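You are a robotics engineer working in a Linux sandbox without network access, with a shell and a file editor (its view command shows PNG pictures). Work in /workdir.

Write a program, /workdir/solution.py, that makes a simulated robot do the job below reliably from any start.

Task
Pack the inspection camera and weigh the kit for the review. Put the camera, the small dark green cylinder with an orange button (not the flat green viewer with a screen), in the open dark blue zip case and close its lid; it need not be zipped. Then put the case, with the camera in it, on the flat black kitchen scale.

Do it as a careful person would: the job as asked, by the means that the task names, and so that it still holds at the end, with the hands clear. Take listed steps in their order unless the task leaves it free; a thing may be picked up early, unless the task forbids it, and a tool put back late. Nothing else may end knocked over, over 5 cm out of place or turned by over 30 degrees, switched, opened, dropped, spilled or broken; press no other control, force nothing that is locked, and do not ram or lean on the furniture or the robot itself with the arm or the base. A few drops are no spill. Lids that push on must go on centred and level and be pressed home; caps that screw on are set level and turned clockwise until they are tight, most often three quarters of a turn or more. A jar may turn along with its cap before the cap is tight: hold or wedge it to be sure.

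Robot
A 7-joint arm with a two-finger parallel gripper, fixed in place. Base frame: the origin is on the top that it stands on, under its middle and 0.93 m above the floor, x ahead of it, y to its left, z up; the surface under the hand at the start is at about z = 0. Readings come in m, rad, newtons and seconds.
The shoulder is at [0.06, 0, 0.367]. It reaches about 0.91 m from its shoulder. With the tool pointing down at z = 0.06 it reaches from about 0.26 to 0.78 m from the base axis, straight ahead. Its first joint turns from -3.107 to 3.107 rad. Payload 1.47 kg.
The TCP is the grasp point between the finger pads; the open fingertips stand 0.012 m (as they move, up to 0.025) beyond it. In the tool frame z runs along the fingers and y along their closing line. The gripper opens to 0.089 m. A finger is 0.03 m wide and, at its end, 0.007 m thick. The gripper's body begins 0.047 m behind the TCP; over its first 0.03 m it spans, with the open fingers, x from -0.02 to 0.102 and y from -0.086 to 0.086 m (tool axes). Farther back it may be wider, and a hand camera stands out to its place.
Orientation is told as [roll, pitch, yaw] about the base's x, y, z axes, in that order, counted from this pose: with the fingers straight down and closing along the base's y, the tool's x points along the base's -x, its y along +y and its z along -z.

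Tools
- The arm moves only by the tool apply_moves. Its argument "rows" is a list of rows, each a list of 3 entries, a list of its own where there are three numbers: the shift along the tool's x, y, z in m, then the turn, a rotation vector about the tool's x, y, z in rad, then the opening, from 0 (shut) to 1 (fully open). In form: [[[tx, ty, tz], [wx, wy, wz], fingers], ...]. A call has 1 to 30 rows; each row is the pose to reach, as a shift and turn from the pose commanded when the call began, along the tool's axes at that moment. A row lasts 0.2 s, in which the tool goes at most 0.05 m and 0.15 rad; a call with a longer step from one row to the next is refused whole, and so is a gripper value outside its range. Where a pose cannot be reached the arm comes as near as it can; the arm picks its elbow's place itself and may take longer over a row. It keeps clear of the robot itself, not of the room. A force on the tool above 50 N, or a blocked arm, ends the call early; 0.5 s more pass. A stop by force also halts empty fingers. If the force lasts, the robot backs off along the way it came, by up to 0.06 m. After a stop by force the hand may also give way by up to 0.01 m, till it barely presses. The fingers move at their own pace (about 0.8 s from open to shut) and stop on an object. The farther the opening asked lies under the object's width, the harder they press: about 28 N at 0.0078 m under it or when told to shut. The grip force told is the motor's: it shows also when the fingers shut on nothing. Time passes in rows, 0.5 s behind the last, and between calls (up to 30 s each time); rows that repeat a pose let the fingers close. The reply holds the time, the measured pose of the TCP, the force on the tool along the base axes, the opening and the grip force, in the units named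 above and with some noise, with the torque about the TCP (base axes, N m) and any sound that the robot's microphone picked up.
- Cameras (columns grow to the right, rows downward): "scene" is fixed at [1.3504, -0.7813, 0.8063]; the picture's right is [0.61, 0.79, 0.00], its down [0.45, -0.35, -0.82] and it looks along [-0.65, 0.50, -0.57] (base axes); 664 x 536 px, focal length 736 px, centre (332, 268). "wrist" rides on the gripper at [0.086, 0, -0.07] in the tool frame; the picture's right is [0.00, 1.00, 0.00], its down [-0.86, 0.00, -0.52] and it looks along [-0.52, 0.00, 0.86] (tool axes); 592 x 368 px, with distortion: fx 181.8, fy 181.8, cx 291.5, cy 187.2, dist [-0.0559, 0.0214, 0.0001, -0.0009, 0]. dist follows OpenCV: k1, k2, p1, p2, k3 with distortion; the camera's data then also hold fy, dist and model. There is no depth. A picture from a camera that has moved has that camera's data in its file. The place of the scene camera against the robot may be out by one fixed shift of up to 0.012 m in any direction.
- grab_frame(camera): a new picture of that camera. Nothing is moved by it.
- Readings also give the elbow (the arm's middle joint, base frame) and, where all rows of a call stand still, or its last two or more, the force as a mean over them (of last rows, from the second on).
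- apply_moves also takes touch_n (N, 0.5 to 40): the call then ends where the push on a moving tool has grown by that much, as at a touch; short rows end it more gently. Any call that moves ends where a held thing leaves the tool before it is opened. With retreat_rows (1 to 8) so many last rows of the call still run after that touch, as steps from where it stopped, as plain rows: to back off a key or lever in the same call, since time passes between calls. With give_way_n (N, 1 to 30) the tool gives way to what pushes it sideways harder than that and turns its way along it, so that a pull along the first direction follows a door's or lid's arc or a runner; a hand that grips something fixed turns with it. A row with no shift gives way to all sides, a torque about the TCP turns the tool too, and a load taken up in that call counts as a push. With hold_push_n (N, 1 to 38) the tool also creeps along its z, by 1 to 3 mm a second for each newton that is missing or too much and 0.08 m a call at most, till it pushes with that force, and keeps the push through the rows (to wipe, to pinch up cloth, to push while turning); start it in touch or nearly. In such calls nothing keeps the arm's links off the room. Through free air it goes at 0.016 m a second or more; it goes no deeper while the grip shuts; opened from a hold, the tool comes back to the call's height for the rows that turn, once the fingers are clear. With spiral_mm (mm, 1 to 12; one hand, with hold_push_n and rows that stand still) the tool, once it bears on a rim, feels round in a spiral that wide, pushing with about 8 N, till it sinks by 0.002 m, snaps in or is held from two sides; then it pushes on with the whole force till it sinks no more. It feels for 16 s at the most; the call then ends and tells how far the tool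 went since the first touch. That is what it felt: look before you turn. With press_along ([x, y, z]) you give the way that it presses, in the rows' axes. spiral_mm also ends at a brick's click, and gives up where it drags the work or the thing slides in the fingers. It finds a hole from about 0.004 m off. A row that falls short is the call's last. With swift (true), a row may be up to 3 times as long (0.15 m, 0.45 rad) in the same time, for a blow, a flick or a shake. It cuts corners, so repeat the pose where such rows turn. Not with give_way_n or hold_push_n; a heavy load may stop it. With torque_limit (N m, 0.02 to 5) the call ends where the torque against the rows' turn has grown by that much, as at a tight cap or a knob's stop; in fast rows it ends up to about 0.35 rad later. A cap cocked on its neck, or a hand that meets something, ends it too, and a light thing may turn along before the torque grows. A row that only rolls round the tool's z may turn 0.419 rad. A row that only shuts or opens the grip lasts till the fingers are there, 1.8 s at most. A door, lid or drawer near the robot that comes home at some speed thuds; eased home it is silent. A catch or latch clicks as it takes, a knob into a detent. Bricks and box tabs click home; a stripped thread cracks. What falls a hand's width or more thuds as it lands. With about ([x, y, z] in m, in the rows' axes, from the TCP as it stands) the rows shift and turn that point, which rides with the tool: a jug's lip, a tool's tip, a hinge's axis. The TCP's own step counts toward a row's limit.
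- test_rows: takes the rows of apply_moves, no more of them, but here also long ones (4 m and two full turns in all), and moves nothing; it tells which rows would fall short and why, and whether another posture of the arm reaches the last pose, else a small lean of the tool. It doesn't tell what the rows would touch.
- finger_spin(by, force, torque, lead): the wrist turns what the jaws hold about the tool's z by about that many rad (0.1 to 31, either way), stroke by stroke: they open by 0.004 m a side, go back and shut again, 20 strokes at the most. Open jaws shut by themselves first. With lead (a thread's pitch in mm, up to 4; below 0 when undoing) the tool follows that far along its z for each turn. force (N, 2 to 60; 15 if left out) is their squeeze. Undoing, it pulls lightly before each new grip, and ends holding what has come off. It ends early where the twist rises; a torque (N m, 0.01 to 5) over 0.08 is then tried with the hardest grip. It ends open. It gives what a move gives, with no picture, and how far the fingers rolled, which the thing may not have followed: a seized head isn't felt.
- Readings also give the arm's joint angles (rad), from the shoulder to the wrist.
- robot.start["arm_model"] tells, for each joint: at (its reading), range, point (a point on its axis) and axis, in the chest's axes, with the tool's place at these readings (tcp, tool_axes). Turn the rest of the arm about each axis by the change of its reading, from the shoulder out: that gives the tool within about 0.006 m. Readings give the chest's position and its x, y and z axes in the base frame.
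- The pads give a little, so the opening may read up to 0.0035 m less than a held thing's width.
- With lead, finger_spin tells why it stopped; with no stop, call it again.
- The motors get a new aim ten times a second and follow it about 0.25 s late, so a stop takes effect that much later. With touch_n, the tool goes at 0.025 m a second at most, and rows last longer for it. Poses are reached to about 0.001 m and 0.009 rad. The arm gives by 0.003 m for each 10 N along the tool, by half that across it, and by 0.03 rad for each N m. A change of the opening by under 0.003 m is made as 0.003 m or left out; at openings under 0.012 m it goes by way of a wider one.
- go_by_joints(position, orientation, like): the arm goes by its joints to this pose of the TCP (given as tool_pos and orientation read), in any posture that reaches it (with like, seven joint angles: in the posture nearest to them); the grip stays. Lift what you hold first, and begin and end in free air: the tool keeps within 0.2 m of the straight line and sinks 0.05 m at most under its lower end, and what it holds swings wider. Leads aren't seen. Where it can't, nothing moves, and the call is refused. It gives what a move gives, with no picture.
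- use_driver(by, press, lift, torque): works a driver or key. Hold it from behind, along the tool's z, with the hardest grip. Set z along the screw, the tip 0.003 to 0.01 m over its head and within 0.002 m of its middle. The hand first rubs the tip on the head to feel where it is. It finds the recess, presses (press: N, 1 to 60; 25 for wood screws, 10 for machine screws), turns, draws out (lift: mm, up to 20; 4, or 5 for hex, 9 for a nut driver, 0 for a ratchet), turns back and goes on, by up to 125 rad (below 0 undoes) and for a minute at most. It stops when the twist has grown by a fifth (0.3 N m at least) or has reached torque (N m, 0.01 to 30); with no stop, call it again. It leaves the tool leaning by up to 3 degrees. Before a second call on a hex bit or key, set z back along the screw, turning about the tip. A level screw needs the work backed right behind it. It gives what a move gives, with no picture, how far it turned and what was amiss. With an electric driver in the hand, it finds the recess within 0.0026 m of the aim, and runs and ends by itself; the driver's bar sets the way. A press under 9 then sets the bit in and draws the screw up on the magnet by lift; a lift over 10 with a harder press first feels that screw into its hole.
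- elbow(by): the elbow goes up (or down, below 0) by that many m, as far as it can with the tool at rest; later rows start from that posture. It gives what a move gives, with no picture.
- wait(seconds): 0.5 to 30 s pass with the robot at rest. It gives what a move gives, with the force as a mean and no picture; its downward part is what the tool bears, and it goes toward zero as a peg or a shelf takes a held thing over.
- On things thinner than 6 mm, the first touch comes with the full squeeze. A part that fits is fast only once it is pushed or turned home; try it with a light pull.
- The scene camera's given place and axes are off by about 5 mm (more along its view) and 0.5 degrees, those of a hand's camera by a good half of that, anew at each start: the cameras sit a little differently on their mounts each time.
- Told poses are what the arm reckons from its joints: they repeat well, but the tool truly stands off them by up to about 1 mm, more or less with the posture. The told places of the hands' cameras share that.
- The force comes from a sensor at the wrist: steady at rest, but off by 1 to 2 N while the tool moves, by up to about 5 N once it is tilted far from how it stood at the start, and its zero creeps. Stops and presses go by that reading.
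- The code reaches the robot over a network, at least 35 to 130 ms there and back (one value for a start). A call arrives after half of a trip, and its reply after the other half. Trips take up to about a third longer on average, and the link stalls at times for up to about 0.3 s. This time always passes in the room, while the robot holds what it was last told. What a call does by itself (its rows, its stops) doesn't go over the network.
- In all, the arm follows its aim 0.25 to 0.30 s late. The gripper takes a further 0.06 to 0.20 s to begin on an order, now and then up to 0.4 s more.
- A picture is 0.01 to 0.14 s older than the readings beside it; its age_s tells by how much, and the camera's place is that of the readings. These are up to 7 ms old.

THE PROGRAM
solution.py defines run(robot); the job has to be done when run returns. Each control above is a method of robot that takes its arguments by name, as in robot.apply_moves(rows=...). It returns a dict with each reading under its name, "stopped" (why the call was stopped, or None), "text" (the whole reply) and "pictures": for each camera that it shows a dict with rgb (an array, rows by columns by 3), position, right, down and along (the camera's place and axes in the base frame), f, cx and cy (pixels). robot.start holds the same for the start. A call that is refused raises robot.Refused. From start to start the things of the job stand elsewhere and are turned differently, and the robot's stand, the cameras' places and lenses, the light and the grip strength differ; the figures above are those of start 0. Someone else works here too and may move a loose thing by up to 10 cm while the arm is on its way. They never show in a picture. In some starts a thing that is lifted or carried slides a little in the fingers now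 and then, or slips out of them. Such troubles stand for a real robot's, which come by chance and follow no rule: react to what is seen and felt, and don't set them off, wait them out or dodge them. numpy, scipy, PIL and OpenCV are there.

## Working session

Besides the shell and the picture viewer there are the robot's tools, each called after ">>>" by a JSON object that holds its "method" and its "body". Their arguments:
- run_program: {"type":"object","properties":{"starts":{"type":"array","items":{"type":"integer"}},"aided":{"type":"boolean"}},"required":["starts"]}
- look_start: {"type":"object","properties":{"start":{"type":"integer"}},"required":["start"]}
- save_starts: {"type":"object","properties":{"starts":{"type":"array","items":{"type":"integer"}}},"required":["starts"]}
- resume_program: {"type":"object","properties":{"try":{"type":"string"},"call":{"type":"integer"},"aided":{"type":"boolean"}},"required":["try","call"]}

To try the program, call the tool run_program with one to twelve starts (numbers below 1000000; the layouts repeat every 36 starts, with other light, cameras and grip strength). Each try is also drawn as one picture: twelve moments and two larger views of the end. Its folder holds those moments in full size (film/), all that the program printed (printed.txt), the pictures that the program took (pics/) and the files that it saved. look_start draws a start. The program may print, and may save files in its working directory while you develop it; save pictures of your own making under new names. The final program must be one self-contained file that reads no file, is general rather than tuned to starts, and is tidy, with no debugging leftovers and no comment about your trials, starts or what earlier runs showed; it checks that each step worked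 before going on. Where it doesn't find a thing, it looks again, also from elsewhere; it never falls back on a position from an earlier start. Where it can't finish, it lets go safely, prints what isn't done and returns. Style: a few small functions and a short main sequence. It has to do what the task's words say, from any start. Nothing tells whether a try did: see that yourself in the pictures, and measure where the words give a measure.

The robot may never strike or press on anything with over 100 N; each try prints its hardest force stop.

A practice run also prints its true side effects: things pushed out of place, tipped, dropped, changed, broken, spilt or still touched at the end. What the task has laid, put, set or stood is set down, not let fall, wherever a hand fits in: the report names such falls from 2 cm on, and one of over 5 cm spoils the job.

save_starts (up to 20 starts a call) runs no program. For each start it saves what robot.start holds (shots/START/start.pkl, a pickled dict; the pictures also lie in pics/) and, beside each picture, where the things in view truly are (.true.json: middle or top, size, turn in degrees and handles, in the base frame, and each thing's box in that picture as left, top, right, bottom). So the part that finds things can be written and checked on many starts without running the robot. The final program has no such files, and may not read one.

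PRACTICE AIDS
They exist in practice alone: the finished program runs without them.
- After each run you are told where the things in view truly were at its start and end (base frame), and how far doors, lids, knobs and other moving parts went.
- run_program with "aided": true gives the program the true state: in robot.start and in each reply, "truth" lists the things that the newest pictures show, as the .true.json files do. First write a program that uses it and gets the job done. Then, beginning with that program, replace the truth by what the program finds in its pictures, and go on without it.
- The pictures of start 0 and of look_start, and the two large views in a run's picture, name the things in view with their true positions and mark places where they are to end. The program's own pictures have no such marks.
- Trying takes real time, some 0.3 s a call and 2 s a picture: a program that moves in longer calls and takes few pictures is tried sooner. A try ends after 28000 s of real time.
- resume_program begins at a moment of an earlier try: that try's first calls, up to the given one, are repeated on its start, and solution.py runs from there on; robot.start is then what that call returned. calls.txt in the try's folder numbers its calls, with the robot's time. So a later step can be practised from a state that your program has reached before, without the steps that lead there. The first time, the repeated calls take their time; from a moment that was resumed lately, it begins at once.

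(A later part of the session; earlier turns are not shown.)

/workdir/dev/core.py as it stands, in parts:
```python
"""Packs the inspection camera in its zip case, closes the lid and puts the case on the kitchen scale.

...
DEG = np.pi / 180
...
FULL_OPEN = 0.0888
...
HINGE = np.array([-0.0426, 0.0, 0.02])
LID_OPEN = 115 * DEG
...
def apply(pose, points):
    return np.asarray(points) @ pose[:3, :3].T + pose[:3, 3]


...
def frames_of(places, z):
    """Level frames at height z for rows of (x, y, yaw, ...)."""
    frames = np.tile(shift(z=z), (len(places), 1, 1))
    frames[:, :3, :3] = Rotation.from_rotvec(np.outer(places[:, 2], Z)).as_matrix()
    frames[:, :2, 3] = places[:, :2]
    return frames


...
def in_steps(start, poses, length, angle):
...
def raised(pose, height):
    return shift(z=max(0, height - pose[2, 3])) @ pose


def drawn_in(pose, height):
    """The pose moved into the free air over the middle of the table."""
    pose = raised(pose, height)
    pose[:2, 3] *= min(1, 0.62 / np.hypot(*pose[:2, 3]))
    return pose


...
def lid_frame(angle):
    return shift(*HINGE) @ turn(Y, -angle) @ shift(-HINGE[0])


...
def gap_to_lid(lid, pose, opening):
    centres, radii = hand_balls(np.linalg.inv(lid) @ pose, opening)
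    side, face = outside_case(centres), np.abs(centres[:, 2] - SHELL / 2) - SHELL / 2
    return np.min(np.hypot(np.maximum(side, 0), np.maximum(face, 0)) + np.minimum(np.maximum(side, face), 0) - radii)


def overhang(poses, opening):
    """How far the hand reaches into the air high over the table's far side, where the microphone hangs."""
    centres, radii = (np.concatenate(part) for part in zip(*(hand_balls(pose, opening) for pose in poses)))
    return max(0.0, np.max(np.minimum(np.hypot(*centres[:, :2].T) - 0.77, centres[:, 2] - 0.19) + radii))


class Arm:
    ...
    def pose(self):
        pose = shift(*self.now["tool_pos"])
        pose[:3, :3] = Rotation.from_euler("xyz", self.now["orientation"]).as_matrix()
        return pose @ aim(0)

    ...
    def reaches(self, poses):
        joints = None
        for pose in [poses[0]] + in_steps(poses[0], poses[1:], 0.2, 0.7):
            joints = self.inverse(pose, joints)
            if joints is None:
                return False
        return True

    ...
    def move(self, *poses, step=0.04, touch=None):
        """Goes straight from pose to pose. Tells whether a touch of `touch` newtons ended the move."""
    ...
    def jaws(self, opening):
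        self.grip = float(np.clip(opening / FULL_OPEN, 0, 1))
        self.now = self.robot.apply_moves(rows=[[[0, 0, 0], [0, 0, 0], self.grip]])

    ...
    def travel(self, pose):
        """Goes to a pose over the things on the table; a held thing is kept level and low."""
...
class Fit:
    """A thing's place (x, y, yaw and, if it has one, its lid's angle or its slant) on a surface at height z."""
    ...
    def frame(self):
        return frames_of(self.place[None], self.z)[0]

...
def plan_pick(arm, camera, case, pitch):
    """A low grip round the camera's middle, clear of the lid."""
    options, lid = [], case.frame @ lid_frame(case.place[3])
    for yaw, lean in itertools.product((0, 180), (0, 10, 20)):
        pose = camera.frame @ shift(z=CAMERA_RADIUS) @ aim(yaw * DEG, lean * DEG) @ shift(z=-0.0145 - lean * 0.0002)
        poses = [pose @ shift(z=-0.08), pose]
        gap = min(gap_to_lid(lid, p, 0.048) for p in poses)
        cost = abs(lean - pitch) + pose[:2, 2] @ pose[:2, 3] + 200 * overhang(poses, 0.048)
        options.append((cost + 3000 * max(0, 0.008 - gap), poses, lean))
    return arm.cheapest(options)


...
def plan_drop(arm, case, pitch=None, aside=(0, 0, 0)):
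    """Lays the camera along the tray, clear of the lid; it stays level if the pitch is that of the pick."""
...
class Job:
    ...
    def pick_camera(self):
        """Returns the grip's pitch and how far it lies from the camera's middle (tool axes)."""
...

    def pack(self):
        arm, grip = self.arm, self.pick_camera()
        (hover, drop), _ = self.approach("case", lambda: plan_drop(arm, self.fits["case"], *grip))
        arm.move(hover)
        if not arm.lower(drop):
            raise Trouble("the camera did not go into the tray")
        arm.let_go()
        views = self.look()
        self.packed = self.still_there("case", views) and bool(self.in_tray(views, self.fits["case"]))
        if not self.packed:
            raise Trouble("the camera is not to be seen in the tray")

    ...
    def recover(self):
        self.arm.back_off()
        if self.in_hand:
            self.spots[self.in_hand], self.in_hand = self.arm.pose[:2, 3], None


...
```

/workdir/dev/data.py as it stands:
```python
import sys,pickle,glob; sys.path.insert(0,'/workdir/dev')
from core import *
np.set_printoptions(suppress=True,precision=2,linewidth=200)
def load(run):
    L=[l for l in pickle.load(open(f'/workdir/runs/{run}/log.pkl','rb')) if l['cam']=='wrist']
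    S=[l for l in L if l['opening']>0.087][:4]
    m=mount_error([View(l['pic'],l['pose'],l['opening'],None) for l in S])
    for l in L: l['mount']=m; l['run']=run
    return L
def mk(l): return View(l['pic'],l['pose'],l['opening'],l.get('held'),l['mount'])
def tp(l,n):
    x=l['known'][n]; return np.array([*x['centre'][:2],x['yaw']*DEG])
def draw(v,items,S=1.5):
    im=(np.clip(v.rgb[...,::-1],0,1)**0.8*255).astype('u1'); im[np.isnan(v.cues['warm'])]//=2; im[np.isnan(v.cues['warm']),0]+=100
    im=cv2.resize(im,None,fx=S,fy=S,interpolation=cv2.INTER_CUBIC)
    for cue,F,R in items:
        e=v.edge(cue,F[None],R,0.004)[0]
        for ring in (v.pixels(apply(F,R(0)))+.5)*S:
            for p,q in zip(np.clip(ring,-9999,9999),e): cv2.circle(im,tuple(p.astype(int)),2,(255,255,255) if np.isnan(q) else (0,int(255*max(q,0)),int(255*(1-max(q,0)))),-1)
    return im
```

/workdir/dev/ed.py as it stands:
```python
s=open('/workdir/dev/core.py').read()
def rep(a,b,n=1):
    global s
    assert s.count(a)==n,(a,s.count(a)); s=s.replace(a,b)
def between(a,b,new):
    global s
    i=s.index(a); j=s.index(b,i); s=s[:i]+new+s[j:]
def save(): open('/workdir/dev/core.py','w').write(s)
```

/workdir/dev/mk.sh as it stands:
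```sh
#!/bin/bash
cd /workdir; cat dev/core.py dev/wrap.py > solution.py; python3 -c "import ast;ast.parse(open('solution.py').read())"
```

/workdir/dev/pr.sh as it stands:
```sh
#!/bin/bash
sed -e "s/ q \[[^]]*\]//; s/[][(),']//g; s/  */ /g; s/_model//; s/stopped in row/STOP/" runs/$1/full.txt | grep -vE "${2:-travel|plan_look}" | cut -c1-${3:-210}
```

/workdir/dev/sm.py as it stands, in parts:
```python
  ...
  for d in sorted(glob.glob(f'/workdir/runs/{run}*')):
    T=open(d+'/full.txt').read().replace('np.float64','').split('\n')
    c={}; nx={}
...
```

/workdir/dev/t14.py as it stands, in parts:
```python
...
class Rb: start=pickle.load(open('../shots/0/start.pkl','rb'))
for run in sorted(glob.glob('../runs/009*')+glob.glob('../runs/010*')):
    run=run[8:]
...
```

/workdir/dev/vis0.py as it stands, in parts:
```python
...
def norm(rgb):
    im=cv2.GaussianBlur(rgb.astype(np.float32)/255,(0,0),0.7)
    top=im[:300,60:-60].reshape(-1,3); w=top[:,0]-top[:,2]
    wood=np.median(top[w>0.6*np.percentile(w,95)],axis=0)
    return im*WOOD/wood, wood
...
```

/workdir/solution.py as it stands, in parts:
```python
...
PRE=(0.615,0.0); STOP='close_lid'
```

View /workdir/runs/024_start96/film.png

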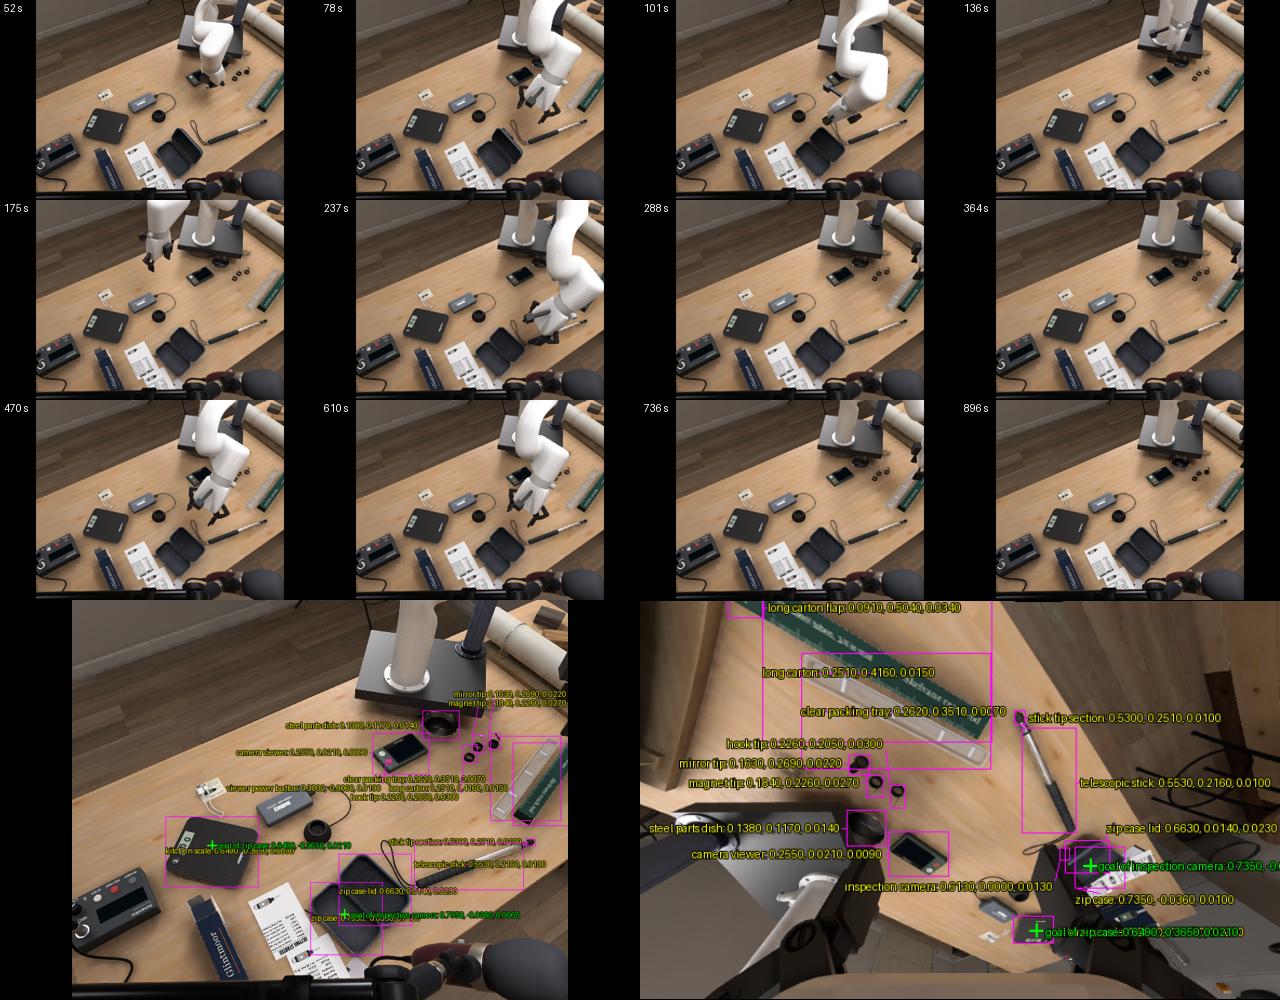

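```bash
cd /workdir/dev; cat > t25.py <<'E'
from data import *
import re,os
for d in sorted(glob.glob('../runs/009*')+glob.glob('../runs/010*')+glob.glob('../runs/016*')+glob.glob('../runs/017*')+glob.glob('../runs/020*'),key=lambda d:int(d.split('start')[1])):
    T=open(d+'/full.txt').read().split('\n')
    L=pickle.load(open(d+'/log.pkl','rb')); K=[l for l in L if 'zip case' in l['known'] and 'inspection camera' in l['known']][0]
    c=tp(K,'zip case'); F=np.linalg.inv(frames_of(c[None],0)[0])
    P=[]
    for l in T:
        m=re.match(r'([\d.]+) (\S*pack/approach/travel/move) (\[.*?\])',l)
        if m: P.append(eval(m[3]))
        if P and 'PIC' in l: break
    if len(P)<2: continue
    Q=np.vstack([np.linspace(a,b,int(np.linalg.norm(np.subtract(a,b))/0.005)+1) for a,b in zip(P,P[1:])]); q=apply(F,Q)
    z=(q[:,0]>-0.16)&(q[:,0]<-0.05)&(np.abs(q[:,1])<0.1)
    print(d[8:],np.round(c[:2],2),round(c[2]/DEG),'start',q[0,:2],'len',len(q)*.5,'zone',z.sum()*.5)
E
python3 t25.py
```

```text
009_start72 [ 0.77 -0.07] -40 start [-0.35 -0.15] len 7.0 zone 0.0
009_start73 [ 0.77 -0.07] -40 start [-0.27 -0.19] len 33.5 zone 9.0
009_start74 [ 0.73 -0.03] -40 start [-0.28 -0.14] len 32.0 zone 5.0
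009_start75 [ 0.73 -0.03] -40 start [-0.34 -0.14] len 37.0 zone 4.5
009_start76 [ 0.77 -0.07] -40 start [-0.35 -0.14] len 39.0 zone 9.5
009_start77 [ 0.77 -0.07] -40 start [-0.35 -0.14] len 39.5 zone 9.0
010_start78 [ 0.67 -0.03] -140 start [ 0.16 -0.3 ] len 35.0 zone 0.0
010_start79 [ 0.77 -0.07] -40 start [-0.36 -0.14] len 39.5 zone 11.0
010_start80 [ 0.73 -0.03] -40 start [-0.34 -0.14] len 37.5 zone 4.5
010_start81 [ 0.77 -0.07] -40 start [-0.35 -0.15] len 39.5 zone 10.5
010_start82 [ 0.7  -0.06] -137 start [ 0.15 -0.31] len 35.5 zone 0.0
010_start83 [ 0.77 -0.07] -40 start [-0.44 -0.11] len 47.5 zone 13.0
010_start84 [ 0.77 -0.07] -40 start [-0.35 -0.14] len 39.5 zone 8.5
010_start85 [ 0.68 -0.11] -137 start [ 0.09 -0.32] len 35.0 zone 0.0
016_start86 [ 0.77 -0.07] -40 start [-0.36 -0.14] len 39.5 zone 8.5
016_start87 [ 0.73 -0.03] -40 start [-0.34 -0.14] len 37.0 zone 5.5
016_start88 [ 0.64 -0.09] -131 start [ 0.04 -0.35] len 36.5 zone 0.0
016_start89 [ 0.67 -0.12] 53 start [-0.02  0.34] len 35.5 zone 0.0
017_start90 [ 0.73 -0.03] -40 start [-0.34 -0.14] len 37.5 zone 6.5
017_start92 [ 0.73 -0.03] -40 start [-0.34 -0.14] len 37.5 zone 5.5
017_start93 [ 0.73 -0.04] 137 start [0.37 0.15] len 41.0 zone 0.0
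017_start94 [ 0.73 -0.03] -40 start [-0.34 -0.14] len 37.0 zone 5.5
017_start95 [ 0.77 -0.07] -40 start [-0.35 -0.14] len 39.5 zone 10.0
017_start96 [ 0.73 -0.03] -40 start [-0.34 -0.14] len 37.0 zone 6.0
017_start97 [ 0.73 -0.03] -40 start [-0.29 -0.07] len 32.5 zone 12.0
017_start98 [ 0.73 -0.03] -40 start [-0.34 -0.14] len 37.5 zone 5.5
020_start99 [ 0.77 -0.07] -40 start [-0.31 -0.2 ] len 37.5 zone 9.0
020_start100 [ 0.77 -0.07] -40 start [-0.36 -0.14] len 40.0 zone 10.5
020_start101 [ 0.67 -0.12] 53 start [-0.03  0.33] len 35.0 zone 0.0
020_start102 [ 0.73 -0.03] -40 start [-0.26 -0.21] len 32.0 zone 3.5
020_start103 [ 0.73 -0.03] -40 start [-0.37 -0.07] len 40.0 zone 12.0
020_start104 [ 0.73 -0.03] -40 start [-0.34 -0.14] len 37.5 zone 5.5
020_start105 [0.75 0.11] -142 start [ 0.33 -0.28] len 41.5 zone 0.0
020_start106 [ 0.77 -0.07] -40 start [-0.36 -0.14] len 39.5 zone 11.0
020_start107 [ 0.77 -0.07] -40 start [-0.29 -0.09] len 32.5 zone 13.0
016_start117 [ 0.77 -0.07] -40 start [-0.36 -0.14] len 39.5 zone 10.0
```

```bash
cd /workdir/dev; python3 - <<'E'
from ed import *
rep('''    for yaw, lean in itertools.product((0, 180), (0, 10, 20)):''','''    for yaw, lean in itertools.product((0, 180), (0, 10, 20, 30, 40)):''')
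rep('''        options.append((cost + 3000 * max(0, 0.008 - gap), poses, lean))
''','''        if gap > 0:
            options.append((cost + 3000 * max(0, 0.008 - gap), poses, lean))
''')
rep('''    def pack(self):
        arm, grip = self.arm, self.pick_camera()
        (hover, drop), _ =''','''    def round_the_lid(self, hover):
        """From behind, goes to the tray by its nearer end, so that the camera is not carried over the lid."""
        arm, case, gate = self.arm, self.fits["case"].frame, raised(hover, 0.135)
        x, y, _ = apply(np.linalg.inv(case), arm.pose[:3, 3])
        gate[:2, 3] = apply(case, (-0.02, np.copysign(0.13, y), 0))[:2]
        if x < HINGE[0] and not overhang([gate], arm.width) and arm.reaches([drawn_in(gate, 0.135), gate, hover]):
            arm.travel(gate)
            arm.move(raised(hover, 0.135), hover)

    def pack(self):
        arm, grip = self.arm, self.pick_camera()
        self.round_the_lid(plan_drop(arm, self.fits["case"], *grip)[0][0])
        (hover, drop), _ =''')
save()
E
cat > t26.py <<'E'
from data import *
import core,types
st=pickle.load(open(sorted(glob.glob('../shots/*/start.pkl'))[0],'rb'))
arm=Arm(types.SimpleNamespace(start=st))
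def fit(place):
    f=Fit.__new__(Fit); f.place=np.array(place,float); f.z=0; return f
for c in ((0.734,-0.033,-40),(0.77,-0.07,-40),(0.73,-0.035,-40),(0.67,-0.03,-140),(0.7,-0.06,-137),(0.64,-0.09,-131),(0.67,-0.12,53),(0.73,-0.04,137),(0.75,0.11,-142)):
    case=fit([c[0],c[1],c[2]*DEG,LID_OPEN]); hover=plan_drop(arm,case)[0][0]
    for y in (-1,1):
        gate=raised(hover,0.135); gate[:2,3]=apply(case.frame,(-0.02,y*0.13,0))[:2]
        print(c,y,gate[:3,3],round(overhang([gate],0.026),3),arm.reaches([drawn_in(gate,0.135),gate,hover]),'lid gap',round(min(gap_to_lid(case.frame@lid_frame(LID_OPEN),p,0.026) for p in in_steps(gate,[raised(hover,0.135),hover],0.01,0.1)),3))
case=fit([0.734,-0.033,-40*DEG,LID_OPEN])
for y in np.arange(-0.14,0.11,0.02):
    row=[]
    for x in np.arange(-0.2,0.09,0.015):
        p=apply(case.frame,(x,y,0))
        try: row.append('%2d'%plan_pick(arm,fit([p[0],p[1],50*DEG]),case,20)[1])
        except Trouble: row.append(' X')
    print('%5.2f'%y,' '.join(row))
E
python3 t26.py
```

```text
(0.734, -0.033, -40) -1 [ 0.64 -0.12  0.14] 0.0 True lid gap 0.05
(0.734, -0.033, -40) 1 [0.8  0.08 0.14] 0.076 True lid gap 0.047
(0.77, -0.07, -40) -1 [ 0.67 -0.16  0.14] 0.0 True lid gap 0.05
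(0.77, -0.07, -40) 1 [0.84 0.04 0.14] 0.102 False lid gap 0.048
(0.73, -0.035, -40) -1 [ 0.63 -0.12  0.14] 0.0 True lid gap 0.05
(0.73, -0.035, -40) 1 [0.8  0.08 0.14] 0.076 True lid gap 0.047
(0.67, -0.03, -140) -1 [0.6  0.08 0.14] 0.0 True lid gap 0.049
(0.67, -0.03, -140) 1 [ 0.77 -0.12  0.14] 0.066 False lid gap 0.049
(0.7, -0.06, -137) -1 [0.63 0.05 0.14] 0.0 True lid gap 0.049
(0.7, -0.06, -137) 1 [ 0.8  -0.14  0.14] 0.096 False lid gap 0.049
(0.64, -0.09, -131) -1 [0.56 0.01 0.14] 0.0 True lid gap 0.049
(0.64, -0.09, -131) 1 [ 0.75 -0.16  0.14] 0.061 True lid gap 0.049
(0.67, -0.12, 53) -1 [ 0.76 -0.21  0.14] 0.087 False lid gap 0.049
(0.67, -0.12, 53) 1 [ 0.55 -0.06  0.14] 0.0 True lid gap 0.049
(0.73, -0.04, 137) -1 [0.83 0.04 0.14] 0.081 False lid gap 0.047
(0.73, -0.04, 137) 1 [ 0.66 -0.15  0.14] 0.0 True lid gap 0.05
(0.75, 0.11, -142) -1 [0.69 0.22 0.14] 0.0 True lid gap 0.056
(0.75, 0.11, -142) 1 [0.85 0.02 0.14] 0.081 True lid gap 0.05
-0.14 20 20 20 20 20 20 20 20 20 20 20 20 20 20 20 20 20 20 20 20
-0.12 20 20 20 20 20 20 20 20 20 20 20 20 20 20 20 20 20 20 20 20
-0.10 20 20 20 20 20 20 20 20 20 20 20 20 20 20 20 20 20 20 20 20
-0.08 20 20 20 20 20 20 30  X 30 20 20  X 20 20 20 20 20 20 20 20
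-0.06 20 20 20 20 30 40  X  X  X 20 40  X  X 20 20 20 20 20 20 20
-0.04 20 20 20 40 40  X  X  X  X 30  X  X  X  X 20 20 20 20 20 20
-0.02 20 20 20  X  X  X  X  X  X  X  X  X  X  X 20 20 20 20 20 20
 0.00 20 20 20  X  X  X  X  X  X  X  X  X  X  X 20 20 20 20 20 20
 0.02 20 20 20  X  X  X  X  X  X  X  X  X  X  X 20 20 20 20 20 30
 0.04 20 20 20  X  X  X  X  X  X  X  X  X  X  X 20 20 20 20 20 30
 0.06 20 20 20 20  X  X  X  X  X  X  X  X  X  X 20 20 20 20 30 40
 0.08 20 20 20 10 10 10  X  X  X  0  X  X  X  X 20 20 20 30 40  X
 0.10 20 20 20 10 10 10 10  0 10  0  0 10  X 10 20 20 30 40  X  X
```

```bash
cd /workdir; bash dev/mk.sh
```

```text
(no output)
```

>>> {"method": "run_program", "body": {"starts": [108,110,112,114], "aided": true}}

```text
start 108: the program ran to its end; ended at 170 s after 102 calls; force stops 0; side effects: none; picture: runs/025_start108/film.png
truly, at the start (base frame, m): inspection camera middle [0.395, 0.058, 0.013], turned -37.0 degrees; zip case middle [0.77, -0.068, 0.01], turned -40.0 degrees; zip case lid middle [0.713, -0.021, 0.052], turned to 115.0 degrees (shut 0.0, open 178.0); kitchen scale middle [0.649, -0.428, 0.009], turned 28.0 degrees; cradle plug middle [0.474, -0.219, 0.011], turned 135.0 degrees; power bank middle [0.527, -0.272, 0.011], turned 135.0 degrees; cradle lead middle [0.483, -0.146, 0.003]; charging cradle middle [0.58, -0.177, 0.014], turned -45.0 degrees; lid pocket cord middle [0.687, -0.059, 0.054]; viewer still button middle [0.315, -0.061, 0.019], slid to -0.0 (shut 0.0, open 0.002); viewer power button middle [0.335, -0.041, 0.019], slid to -0.0 (shut 0.0, open 0.002); lid pocket cord middle [0.695, -0.049, 0.054]; white charging lead middle [0.565, -0.456, 0.015]; lid pocket cord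 middle [0.704, -0.039, 0.054]; quick start card middle [0.516, -0.474, 0.0], turned -45.0 degrees; lid pocket cord middle [0.714, -0.027, 0.054]
truly, at the end (base frame, m): zip case middle [0.644, -0.421, 0.028], turned 163.0 degrees; zip case lid middle [0.644, -0.421, 0.051], turned to 0.0 degrees (shut 0.0, open 178.0); kitchen scale middle [0.649, -0.428, 0.009], turned 28.0 degrees; case zip middle [0.614, -0.354, 0.036], slid to 0.0 (shut 0.104, open 0.0); power bank middle [0.527, -0.272, 0.011], turned 135.0 degrees; white charging lead middle [0.565, -0.456, 0.015]; cradle plug middle [0.474, -0.219, 0.011], turned 135.0 degrees; quick start card middle [0.516, -0.474, 0.0], turned -45.0 degrees; small white plug middle [0.517, -0.486, 0.004], turned -5.0 degrees; big white plug middle [0.53, -0.495, 0.004], turned -45.0 degrees; charging cradle middle [0.58, -0.177, 0.014], turned -45.0 degrees; cradle lead middle [0.483, -0.146, 0.003]; kitchen scale tare button middle [0.724, -0.465, 0.019], slid to -0.0 (shut 0.0, open 0.002); camera box dust flap middle [0.845, -0.34, 0.092], turned to 88.8 degrees (shut 0.0, open 140.0); camera box inner flap middle [0.826, -0.327, 0.047], turned to 93.0 degrees (shut 0.0, open 150.0); camera box end flap middle [0.843, -0.365, 0.048], turned to 90.0 degrees (shut 0.0, open 160.0)
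truly, parts that move: zip case lid turns from 0 (shut) to 178 (open) degrees: 115 at the start, -0 to 115 on the way, 0 at the end; viewer still button slides from 0 (shut) to 2 (open) mm: -0 at the start, -0 to -0 on the way, -0 at the end; viewer power button slides from 0 (shut) to 2 (open) mm: -0 at the start, -0 to -0 on the way, -0 at the end; camera light button slides from 0 (shut) to 2 (open) mm: -0 at the start, -0 to -0 on the way, -0 at the end; camera power button slides from 0 (shut) to 2 (open) mm: -0 at the start, -0 to -0 on the way, -0 at the end; stick tip section slides from 0 (shut) to 218 (open) mm: 0 at the start, 0 to 0 on the way, 0 at the end; stick first section slides from 0 (shut) to 218 (open) mm: 0 at the start, 0 to 0 on the way, 0 at the end; stick second section slides from 0 (shut) to 218 (open) mm: 0 at the start, 0 to 0 on the way, 0 at the end
The camera is in the shut case, and the case is on the scale.

start 110: the program ran to its end; ended at 208 s after 130 calls; force stops 0; side effects: none; picture: runs/025_start110/film.png
truly, at the start (base frame, m): inspection camera middle [0.36, 0.093, 0.013], turned -37.0 degrees; zip case middle [0.734, -0.033, 0.01], turned -40.0 degrees; zip case lid middle [0.678, 0.014, 0.052], turned to 115.0 degrees (shut 0.0, open 178.0); kitchen scale middle [0.666, -0.333, 0.009], turned 58.0 degrees; telescopic stick middle [0.553, 0.216, 0.01], turned 147.0 degrees; camera light button middle [0.36, 0.093, 0.026], slid to -0.0 (shut 0.0, open 0.002); stick first section middle [0.548, 0.224, 0.01], slid to 0.0 (shut 0.0, open 0.218); stick second section middle [0.546, 0.227, 0.01], slid to 0.0 (shut 0.0, open 0.218); camera power button middle [0.346, 0.104, 0.026], slid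 to -0.0 (shut 0.0, open 0.002); wrist cord middle [0.59, 0.052, 0.002]; stick tip section middle [0.53, 0.251, 0.01], slid to 0.0 (shut 0.0, open 0.218); lid pocket cord middle [0.66, -0.014, 0.054]; lid pocket cord middle [0.652, -0.024, 0.054]; lid pocket cord middle [0.668, -0.004, 0.054]; lid pocket cord middle [0.678, 0.008, 0.054]; cradle lead middle [0.448, -0.11, 0.003]
truly, at the end (base frame, m): zip case middle [0.666, -0.332, 0.028], turned -32.0 degrees; zip case lid middle [0.666, -0.332, 0.051], turned to 0.0 degrees (shut 0.0, open 178.0); kitchen scale middle [0.666, -0.333, 0.009], turned 58.0 degrees; power bank middle [0.492, -0.237, 0.011], turned 135.0 degrees; charging cradle middle [0.544, -0.141, 0.014], turned -45.0 degrees; cradle plug middle [0.438, -0.183, 0.011], turned 135.0 degrees; case zip middle [0.679, -0.404, 0.036], slid to -0.0 (shut 0.104, open 0.0); white charging lead middle [0.529, -0.416, 0.002]; kitchen scale tare button middle [0.75, -0.327, 0.019], slid to -0.0 (shut 0.0, open 0.002); camera box dust flap middle [0.81, -0.304, 0.092], turned to 88.8 degrees (shut 0.0, open 140.0); quick start card middle [0.481, -0.438, 0.0], turned -45.0 degrees; camera box inner flap middle [0.79, -0.291, 0.047], turned to 93.0 degrees (shut 0.0, open 150.0); cradle lead middle [0.448, -0.11, 0.003]; small white plug middle [0.481, -0.451, 0.004], turned -119.0 degrees; big white plug middle [0.494, -0.459, 0.004], turned -130.0 degrees; camera box end flap middle [0.807, -0.329, 0.048], turned to 90.0 degrees (shut 0.0, open 160.0)
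truly, parts that move: zip case lid turns from 0 (shut) to 178 (open) degrees: 115 at the start, -0 to 115 on the way, 0 at the end; camera light button slides from 0 (shut) to 2 (open) mm: -0 at the start, -0 to -0 on the way, -0 at the end; stick first section slides from 0 (shut) to 218 (open) mm: 0 at the start, 0 to 0 on the way, 0 at the end; stick second section slides from 0 (shut) to 218 (open) mm: 0 at the start, 0 to 0 on the way, 0 at the end; camera power button slides from 0 (shut) to 2 (open) mm: -0 at the start, -0 to -0 on the way, -0 at the end; stick tip section slides from 0 (shut) to 218 (open) mm: 0 at the start, 0 to 0 on the way, 0 at the end; camera box dust flap turns from 0 (shut) to 140 (open) degrees: 88.8 at the start, 88.8 to 88.8 on the way, 88.8 at the end; kitchen scale tare button slides from 0 (shut) to 2 (open) mm: -0 at the start, -0 to -0 on the way, -0 at the end
Trouble: the thing slipped out of the fingers.
The camera is in the shut case, and the case is on the scale.

start 112: the program ran to its end; ended at 154 s after 98 calls; force stops 0; side effects: none; picture: runs/025_start112/film.png
truly, at the start (base frame, m): inspection camera middle [0.395, 0.058, 0.013], turned -37.0 degrees; zip case middle [0.77, -0.068, 0.01], turned -40.0 degrees; zip case lid middle [0.713, -0.021, 0.052], turned to 115.0 degrees (shut 0.0, open 178.0); kitchen scale middle [0.684, -0.413, 0.009], turned -162.0 degrees; viewer power button middle [0.335, -0.041, 0.019], slid to -0.0 (shut 0.0, open 0.002); viewer still button middle [0.315, -0.061, 0.019], slid to -0.0 (shut 0.0, open 0.002); camera viewer middle [0.29, -0.014, 0.009], turned -50.0 degrees; hook tip middle [0.262, 0.17, 0.03], turned -76.0 degrees; telescopic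 stick middle [0.588, 0.181, 0.01], turned 147.0 degrees; stick tip section middle [0.565, 0.215, 0.01], slid to 0.0 (shut 0.0, open 0.218); magnet tip middle [0.219, 0.191, 0.027], turned -72.0 degrees; wrist cord middle [0.625, 0.017, 0.002]; cradle lead middle [0.483, -0.146, 0.003]; steel parts dish middle [0.173, 0.081, 0.014], turned -45.0 degrees; lid pocket cord middle [0.687, -0.059, 0.054]; lid pocket cord middle [0.695, -0.049, 0.054]
truly, at the end (base frame, m): zip case middle [0.686, -0.413, 0.028], turned -73.0 degrees; zip case lid middle [0.686, -0.413, 0.051], turned to 0.0 degrees (shut 0.0, open 178.0); kitchen scale middle [0.684, -0.413, 0.009], turned -162.0 degrees; power bank middle [0.527, -0.272, 0.011], turned 135.0 degrees; kitchen scale tare button middle [0.617, -0.363, 0.019], slid to -0.0 (shut 0.0, open 0.002); cradle plug middle [0.474, -0.219, 0.011], turned 135.0 degrees; white charging lead middle [0.564, -0.451, 0.002]; charging cradle middle [0.58, -0.177, 0.014], turned -45.0 degrees; case zip middle [0.648, -0.476, 0.036], slid to 0.0 (shut 0.104, open 0.0); quick start card middle [0.516, -0.474, 0.0], turned -45.0 degrees; small white plug middle [0.517, -0.486, 0.004], turned -117.0 degrees; big white plug middle [0.53, -0.495, 0.004], turned -130.0 degrees; cradle lead middle [0.483, -0.146, 0.003]; camera box dust flap middle [0.845, -0.34, 0.092], turned to 88.8 degrees (shut 0.0, open 140.0); camera box inner flap middle [0.826, -0.327, 0.047], turned to 93.0 degrees (shut 0.0, open 150.0); camera box end flap middle [0.843, -0.365, 0.048], turned to 90.0 degrees (shut 0.0, open 160.0)
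truly, parts that move: zip case lid turns from 0 (shut) to 178 (open) degrees: 115 at the start, -0 to 115 on the way, 0 at the end; viewer power button slides from 0 (shut) to 2 (open) mm: -0 at the start, -0 to -0 on the way, -0 at the end; viewer still button slides from 0 (shut) to 2 (open) mm: -0 at the start, -0 to -0 on the way, -0 at the end; stick tip section slides from 0 (shut) to 218 (open) mm: 0 at the start, 0 to 0 on the way, 0 at the end; camera power button slides from 0 (shut) to 2 (open) mm: -0 at the start, -0 to -0 on the way, -0 at the end; camera light button slides from 0 (shut) to 2 (open) mm: -0 at the start, -0 to -0 on the way, -0 at the end; kitchen scale tare button slides from 0 (shut) to 2 (open) mm: -0 at the start, -0 to -0 on the way, -0 at the end; camera box dust flap turns from 0 (shut) to 140 (open) degrees: 88.8 at the start, 88.8 to 88.8 on the way, 88.8 at the end
The camera is in the shut case, and the case is on the scale.

start 114: the program ran to its end; ended at 155 s after 96 calls; force stops 0; side effects: none; picture: runs/025_start114/film.png
truly, at the start (base frame, m): inspection camera middle [0.36, 0.093, 0.013], turned -37.0 degrees; zip case middle [0.669, -0.029, 0.01], turned -140.0 degrees; zip case lid middle [0.725, 0.019, 0.052], turned to 115.0 degrees (shut 0.0, open 178.0); kitchen scale middle [0.648, -0.343, 0.009], turned 129.0 degrees; small white plug middle [0.481, -0.451, 0.004], turned -139.0 degrees; quick start card middle [0.481, -0.438, 0.0], turned -45.0 degrees; big white plug middle [0.494, -0.459, 0.004], turned -140.0 degrees; power bank middle [0.492, -0.237, 0.011], turned 135.0 degrees; white charging lead middle [0.531, -0.417, 0.002]; cradle plug middle [0.438, -0.183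, 0.011], turned 135.0 degrees; cradle lead middle [0.448, -0.11, 0.003]; charging cradle middle [0.544, -0.141, 0.014], turned -45.0 degrees
truly, at the end (base frame, m): zip case lid middle [0.652, -0.346, 0.051], turned to 0.0 degrees (shut 0.0, open 178.0); kitchen scale middle [0.648, -0.343, 0.009], turned 129.0 degrees; case zip middle [0.579, -0.334, 0.036], slid to 0.0 (shut 0.104, open 0.0); power bank middle [0.492, -0.237, 0.011], turned 135.0 degrees; kitchen scale tare button middle [0.671, -0.262, 0.019], slid to -0.0 (shut 0.0, open 0.002); white charging lead middle [0.531, -0.417, 0.002]; cradle plug middle [0.438, -0.183, 0.011], turned 135.0 degrees; charging cradle middle [0.544, -0.141, 0.014], turned -45.0 degrees; quick start card middle [0.481, -0.438, 0.0], turned -45.0 degrees; small white plug middle [0.481, -0.451, 0.004], turned -139.0 degrees; big white plug middle [0.494, -0.459, 0.004], turned -140.0 degrees; camera box dust flap middle [0.81, -0.304, 0.092], turned to 88.8 degrees (shut 0.0, open 140.0); camera box inner flap middle [0.79, -0.291, 0.047], turned to 93.0 degrees (shut 0.0, open 150.0); cradle lead middle [0.448, -0.11, 0.003]; camera box end flap middle [0.807, -0.329, 0.048], turned to 90.0 degrees (shut 0.0, open 160.0); user guide leaflet middle [0.767, -0.167, 0.001], its own corners [[0.681, -0.177, 0.0], [0.691, -0.188, 0.001], [0.795, -0.094, 0.001], [0.785, -0.083, 0.0]], 57% lying open
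truly, parts that move: zip case lid turns from 0 (shut) to 178 (open) degrees: 115 at the start, -0 to 115 on the way, 0 at the end; viewer power button slides from 0 (shut) to 2 (open) mm: -0 at the start, -0 to -0 on the way, -0 at the end; viewer still button slides from 0 (shut) to 2 (open) mm: -0 at the start, -0 to -0 on the way, -0 at the end; case zip slides from 104 (shut) to 0 (open) mm: 0 at the start, 0 to 0 on the way, 0 at the end; stick tip section slides from 0 (shut) to 218 (open) mm: 0 at the start, 0 to 0 on the way, 0 at the end; camera light button slides from 0 (shut) to 2 (open) mm: -0 at the start, -0 to -0 on the way, -0 at the end; camera power button slides from 0 (shut) to 2 (open) mm: -0 at the start, -0 to -0 on the way, -0 at the end; kitchen scale tare button slides from 0 (shut) to 2 (open) mm: -0 at the start, -0 to -0 on the way, -0 at the end
The camera is in the shut case, and the case is on the scale.
```

```bash
cd /workdir; python3 dev/sm.py 025; bash dev/pr.sh 025_start110 'look_at/travel|plan_look' 190 | sed -n '14,60p'
```

```text
025_start108 scale:0.90/0.58/1.65(n0.00) open_:0.88/0.77/0.38(n0.36) camer:0.86/1.00/1.00(n0.56) sleev:0.78/1.00/1.00(n0.00) shut_:0.87/0.95/1.00(n0.53) | drop:9.29/10 pick:-0.05/10 drop:8.29/10 push:4.37/30 grip:8.17/20 carry:0.07/20 press:6.00/15 F1 sag 0,0,0,0,0,0,0,0,0
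025_start110 scale:0.80/0.64/1.08(n0.00) open_:0.90/0.54/0.46(n0.43) camer:0.82/1.00/1.00(n0.58) sleev:0.83/1.00/1.00(n0.00) shut_:0.88/0.95/1.00(n0.60) | drop:3.20/20 pick:-0.08/20 drop:1.20/20 push:1.05/15 grip:2.57/10 carry:0.07/10 press:4.05/30 F2 sag 0,0,0,0,0,4,4
025_start112 scale:0.82/0.81/2.00(n0.00) open_:0.71/0.76/0.36(n0.41) camer:0.85/1.00/1.00(n0.50) sleev:0.78/1.00/1.00(n0.00) shut_:0.80/0.95/1.00(n0.48) | drop:9.29/10 pick:-0.05/10 drop:8.29/10 push:4.53/30 grip:6.32/20 carry:0.09/20 press:9.27/15 F3 sag 0,0,0,0,0,0,0
025_start114 scale:0.82/0.71/1.54(n0.39) open_:0.90/0.86/0.36(n0.57) camer:0.84/1.00/1.00(n0.50) sleev:0.80/1.00/1.00(n0.00) shut_:0.86/0.95/1.00(n0.49) | drop:0.00/0 pick:-0.00/0 push:1.31/0 grip:0.00/0 carry:0.10/0 press:3.21/30 F2 sag 0,0,0,0,0,0,0
32.6 pack/pick_camera/jaws 0.5943 0.0716 0.1903 -0. 0.52 2.62 F 0.3 -0.1 0.1 open 0.0479 
 PLAN plan_pick cost -0.08 best -0.08 tilt 20 20
33.6 pack/pick_camera/approach/travel/move 0.5941 0.0714 0.1993 0. 0.52 2.62 F 0.1 0.0 0.3 open 0.0479 
39.0 pack/pick_camera/approach/travel 0.3828 0.0749 0.1999 0. 0.34 -0.64 F -0.1 -0.3 -0.3 open 0.0479 
40.1 pack/pick_camera/approach/travel/move 0.3823 0.075 0.1049 0. 0.36 -0.64 F -0.3 -0.2 -0.2 open 0.0479 
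 PIC 4 pack/pick_camera/approach camera 0.36 0.093 0.013 -37.0 p case 0.734 -0.033 0.01 -40.0 se lid 0.678 0.014 0.052 115.0 scale 0.666 -0.333 0.009 58.0
 FIT camera 0.356 0.0964 143.3 z0.0 c=0.91 col=1.00 seen=1.00
 NOTE camera 0.356 0.0964 143.3 z0.0 c=0.91 col=1.00 seen=1.00
41.4 pack/pick_camera/move 0.3716 0.0856 0.0642 -0. 0.35 -0.65 F -0.4 0.0 0.0 open 0.0479 
 PIC 5 pack/pick_camera camera 0.36 0.093 0.013 -37.0 p case 0.734 -0.033 0.01 -40.0 se lid 0.678 0.014 0.052 115.0 scale 0.666 -0.333 0.009 58.0
 FIT camera 0.3568 0.0954 143.3 z0.0 c=0.90 col=1.00 seen=1.00
 NOTE camera 0.3568 0.0954 143.3 z0.0 c=0.90 col=1.00 seen=1.00
43.8 pack/pick_camera/move 0.3608 0.093 0.0305 -0. 0.35 -0.64 F -0.1 -0.3 -0.2 open 0.0479 
45.1 pack/pick_camera/take/jaws 0.3609 0.093 0.0305 0. 0.35 -0.64 F -0.1 -0.2 -0.2 open 0.0259 
46.7 pack/pick_camera/move 0.3836 0.0755 0.1057 0. 0.35 -0.65 F 0.2 -0.2 -0.6 open 0.0259 
 PLAN plan_drop cost 1.20 best 1.20 tilt 20 20
47.8 pack/round_the_lid/travel/move 0.3831 0.0756 0.1346 0. 0.35 -0.65 F -0.1 -0.2 -0.7 open 0.0259 
49.1 pack/round_the_lid/travel/move 0.4347 0.0326 0.1347 -0. 0.33 -1.01 F -0.3 -0.1 -0.5 open 0.0 STOP 4: the held thing left the tool; the commanded pose is heard: thud
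Trouble: the thing slipped out of the fingers.
50.3 recover/back_off/let_go/jaws 0.4347 0.0325 0.1348 -0. 0.33 -1.01 F 0.0 -0.1 -0.1 open 0.014 
51.9 recover/back_off/let_go/move 0.4417 0.0214 0.1725 -0. 0.33 -1.01 F 0.0 0.4 0.0 open 0.014 
52.7 recover/back_off/let_go/move 0.4469 0.0137 0.2016 -0. 0.33 -1.01 F -0.1 -0.1 -0.1 open 0.014 
54.1 survey/look_at/jaws 0.4472 0.0136 0.2012 -0. 0.33 -1.01 F -0.1 0.1 -0.6 open 0.0889 
 PIC 6 survey/look_at camera 0.408 0.056 0.013 134.0 p case 0.734 -0.033 0.01 -40.0 se lid 0.678 0.014 0.052 115.0 scale 0.666 -0.333 0.009 58.0
 PIC 7 survey/look_at camera 0.408 0.056 0.013 134.0 p case 0.734 -0.033 0.01 -40.0 se lid 0.678 0.014 0.052 115.0 scale 0.666 -0.333 0.009 58.0
 PIC 8 survey/look_at camera 0.408 0.056 0.013 134.0 p case 0.734 -0.033 0.01 -40.0 se lid 0.678 0.014 0.052 115.0 scale 0.666 -0.333 0.009 58.0
 PIC 9 survey/look_at camera 0.408 0.056 0.013 134.0 p case 0.734 -0.033 0.01 -40.0 se lid 0.678 0.014 0.052 115.0 scale 0.666 -0.333 0.009 58.0
 SEARCH scale scale 0.6663 -0.3312 58.3 z0.0 c=0.93 col=0.85 seen=2.21 | next 1.5s
 SEARCH open_case open_case 0.7356 -0.0325 320.7 115. z0.0 c=0.94 col=0.94 seen=2.07 | next open_case 0.7308 0.0108 57.1 121.2 z0.0 c=0.54 col=0.79 seen=2.01 5.4s
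 NOTE scale 0.6663 -0.3312 58.3 z0.0 c=0.93 col=0.85 seen=2.21
 NOTE open_case 0.7356 -0.0325 320.7 115. z0.0 c=0.94 col=0.94 seen=2.07
 SEARCH sleeve None | next 0.0s
 SEARCH camera camera 0.4053 0.0616 134.1 z0.0 c=0.87 col=1.00 seen=1.00 | next camera 0.3106 0.0066 136.1 z0.0 c=0.58 col=1.00 seen=1.00 1.2s
 NOTE camera 0.4053 0.0616 134.1 z0.0 c=0.87 col=1.00 seen=1.00
 PLAN plan_drop cost 3.20 best 3.20 tilt 20 20
87.5 pack/pick_camera/jaws 0.61 0.04 0.1912 -0. 0.52 2.62 F 0.0 -0.2 0.4 open 0.0482 
 PLAN plan_pick cost -0.08 best -0.08 tilt 20 20
88.5 pack/pick_camera/approach/travel/move 0.6097 0.0401 0.1994 -0. 0.52 2.62 F 0.3 0.0 0.3 open 0.0482 
93.8 pack/pick_camera/approach/travel 0.4286 0.0379 0.2002 -0. 0.35 -0.81 F 0.2 -0.2 -0.5 open 0.0482 
95.0 pack/pick_camera/approach/travel/move 0.4289 0.0368 0.1055 0. 0.35 -0.79 F 0.0 -0.3 -0.4 open 0.0482 
 PIC 10 pack/pick_camera/approach camera 0.408 0.056 0.013 134.0 p case 0.734 -0.033 0.01 -40.0 se lid 0.678 0.014 0.052 115.0 scale 0.666 -0.333 0.009 58.0
 FIT camera 0.4048 0.0588 134.1 z0.0 c=0.91 col=1.00 seen=1.00
 NOTE camera 0.4048 0.0588 134.1 z0.0 c=0.91 col=1.00 seen=1.00
96.3 pack/pick_camera/move 0.4175 0.0465 0.063 0. 0.35 -0.8 F 0.0 0.0 -0.1 open 0.0482 
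 PIC 11 pack/pick_camera camera 0.408 0.056 0.013 134.0 p case 0.734 -0.033 0.01 -40.0 se lid 0.678 0.014 0.052 115.0 scale 0.666 -0.333 0.009 58.0
 FIT camera 0.4053 0.0578 134.1 z0.0 c=0.90 col=1.00 seen=1.00
 NOTE camera 0.4053 0.0578 134.1 z0.0 c=0.90 col=1.00 seen=1.00
```

```bash
cd /workdir; bash dev/pr.sh 025_start112 'look_at/travel|plan_look|PIC' 150 | grep -A40 "plan_carry"; sed -n '55,85p' runs/025_start112/calls.txt | cut -c1-100
```

```text
 PLAN plan_carry cost 0.09 best 0.09 tilt 20 1111001
110.2 weigh/grip_case/move 0.7575 -0.0863 0.0663 0. 0.35 -2.24 F -0.4 0.3 -0.2 open 0.0888 
113.4 weigh/grip_case/move 0.7693 -0.0729 0.0205 0. 0.35 -2.24 F -0.2 -0.2 0.0 open 0.0888 
115.1 weigh/grip_case/take/jaws 0.7694 -0.0731 0.0207 0. 0.35 -2.24 F -0.8 0.0 2.4 open 0.0832 
116.2 _run_code/weigh/move 0.7678 -0.0729 0.0603 0. 0.35 -2.24 F 0.0 0.6 -0.8 open 0.0832 
 SAG 0
117.6 _run_code/weigh/move 0.739 -0.1274 0.06 0. 0.35 -2.34 F 0.0 -0.4 -0.8 open 0.0832 
 SAG 0
118.7 _run_code/weigh/move 0.7141 -0.1793 0.0598 0. 0.35 -2.44 F 0.2 0.4 -1.0 open 0.0832 
 SAG 0
120.2 _run_code/weigh/move 0.6946 -0.2349 0.0601 0. 0.35 -2.53 F 0.1 0.1 -0.8 open 0.0832 
 SAG 0
121.4 _run_code/weigh/move 0.6857 -0.2899 0.0606 -0. 0.35 -2.64 F 0.1 -0.3 -1.0 open 0.0832 
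 SAG 0
122.8 _run_code/weigh/move 0.6816 -0.3495 0.0602 0. 0.35 -2.73 F 0.3 -1.0 -0.8 open 0.0832 
 SAG 0
124.3 _run_code/weigh/move 0.6809 -0.414 0.0597 0. 0.34 -2.83 F -0.4 -0.1 -1.3 open 0.0832 
 SAG 0
126.6 weigh/lower/move 0.6813 -0.4138 0.0389 0. 0.35 -2.83 F -0.2 -0.4 0.5 open 0.0832 STOP 8: TOUCH; the commanded pose now lies on the rows line 
127.6 weigh/let_go/jaws 0.6812 -0.4137 0.0387 0. 0.35 -2.83 F 0.2 -0.2 0.0 open 0.0888 
129.0 weigh/let_go/move 0.6669 -0.4181 0.076 0. 0.35 -2.83 F 0.1 -0.5 0.3 open 0.0888 
129.9 weigh/let_go/move 0.6581 -0.4217 0.1051 0. 0.35 -2.83 F 0.0 0.1 0.5 open 0.0888 
130.7 check_case/look_at/jaws 0.6581 -0.4214 0.1043 0. 0.35 -2.83 F -0.1 0.0 0.0 open 0.0888 
 SEARCH scale scale 0.6851 -0.4124 197.8 z0.0 c=0.82 col=0.81 seen=2.00 | next 0.3s
 SEARCH shut_case None | next shut_case 0.6943 -0.4203 106.9 z0.0 c=0.51 col=0.95 seen=2.00 0.3s
 SEARCH shut_case shut_case 0.6844 -0.4107 108.5 z0.018 c=0.80 col=0.97 seen=2.00 | next shut_case 0.6715 -0.3732 106. z0.018 c=0.58 col=0.62 seen=2.0
 NOTE shut_case 0.6844 -0.4107 288.5 z0.018 c=0.80 col=0.97 seen=2.00
 NOTE scale 0.6851 -0.4124 197.8 z0.0 c=0.82 col=0.81 seen=2.00
 PLAN plan_press cost 9.27 best 9.27 tilt 15 
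144.5 _run_code/press_lid/jaws 0.6129 -0.2866 0.1902 0. 0.52 2.1 F 0.0 -0.3 0.0 open 0.0 
145.7 press_lid/travel/move 0.5612 -0.2635 0.2002 0. 0.53 2.09 F -0.3 -0.6 0.3 open 0.0 
147.8 _run_code/press_lid/travel 0.5324 -0.3179 0.2 0. 0.26 2.42 F -0.2 -0.4 0.2 open 0.0 
149.7 press_lid/travel/move 0.68 -0.4068 0.1053 -0. 0.26 2.42 F 0.0 -0.1 0.0 open 0.0 
151.8 press_lid/lower/move 0.6798 -0.4067 0.0841 -0. 0.26 2.42 F -0.3 0.0 0.7 open 0.0 STOP 7: TOUCH; the commanded pose now lies on the rows line 
154.0 _run_code/press_lid/move 0.5324 -0.3169 0.2202 0. 0.26 2.42 F -0.1 0.0 -0.1 open 0.0 
The camera is in the shut case and the case is on the scale.
mount -3.6 -1.4 1.1
55 96.2 s go_by_joints
56 97.4 s apply_moves
57 97.5 s grab_frame
58 103.2 s apply_moves
59 107.2 s go_by_joints
60 109.2 s apply_moves
61 109.2 s grab_frame
62 110.2 s apply_moves
63 113.4 s apply_moves
64 115.1 s apply_moves
65 115.2 s grab_frame
66 116.2 s apply_moves
67 116.3 s grab_frame
68 117.6 s apply_moves
69 117.7 s grab_frame
70 118.7 s apply_moves
71 118.8 s grab_frame
72 120.2 s apply_moves
73 120.2 s grab_frame
74 121.4 s apply_moves
75 121.5 s grab_frame
76 122.8 s apply_moves
77 122.9 s grab_frame
78 124.3 s apply_moves
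79 124.3 s grab_frame
80 126.6 s apply_moves
81 127.6 s apply_moves
82 129.0 s apply_moves
83 129.9 s apply_moves
84 130.7 s apply_moves
85 132.7 s apply_moves
```

```bash
cd /workdir; cat > dev/drop2.py <<'E'

# ---- case drop test ----
_run0 = _run
_i0 = Job.__init__
def _i1(s, robot):
    _i0(s, robot); a = s.arm; a.grip = 0.0
    p = a.pose.copy(); p[:len(PRE), 3] = PRE
    a.move(p); a.jaws(FULL_OPEN); robot.wait(seconds=1)
    s.packed = s.pushed = s.shut = True; s.in_hand = "case"; s.spots["scale"] = (0.68, -0.41); s.recover()
Job.__init__ = _i1
E
cat > dev/mkd2.sh <<'E'
#!/bin/bash
cd /workdir; (cat dev/core.py dev/wrap.py dev/drop2.py; echo "PRE=($1)") > solution.py
E
bash dev/mkd2.sh 0.685,-0.295
```

```text
(no output)
```

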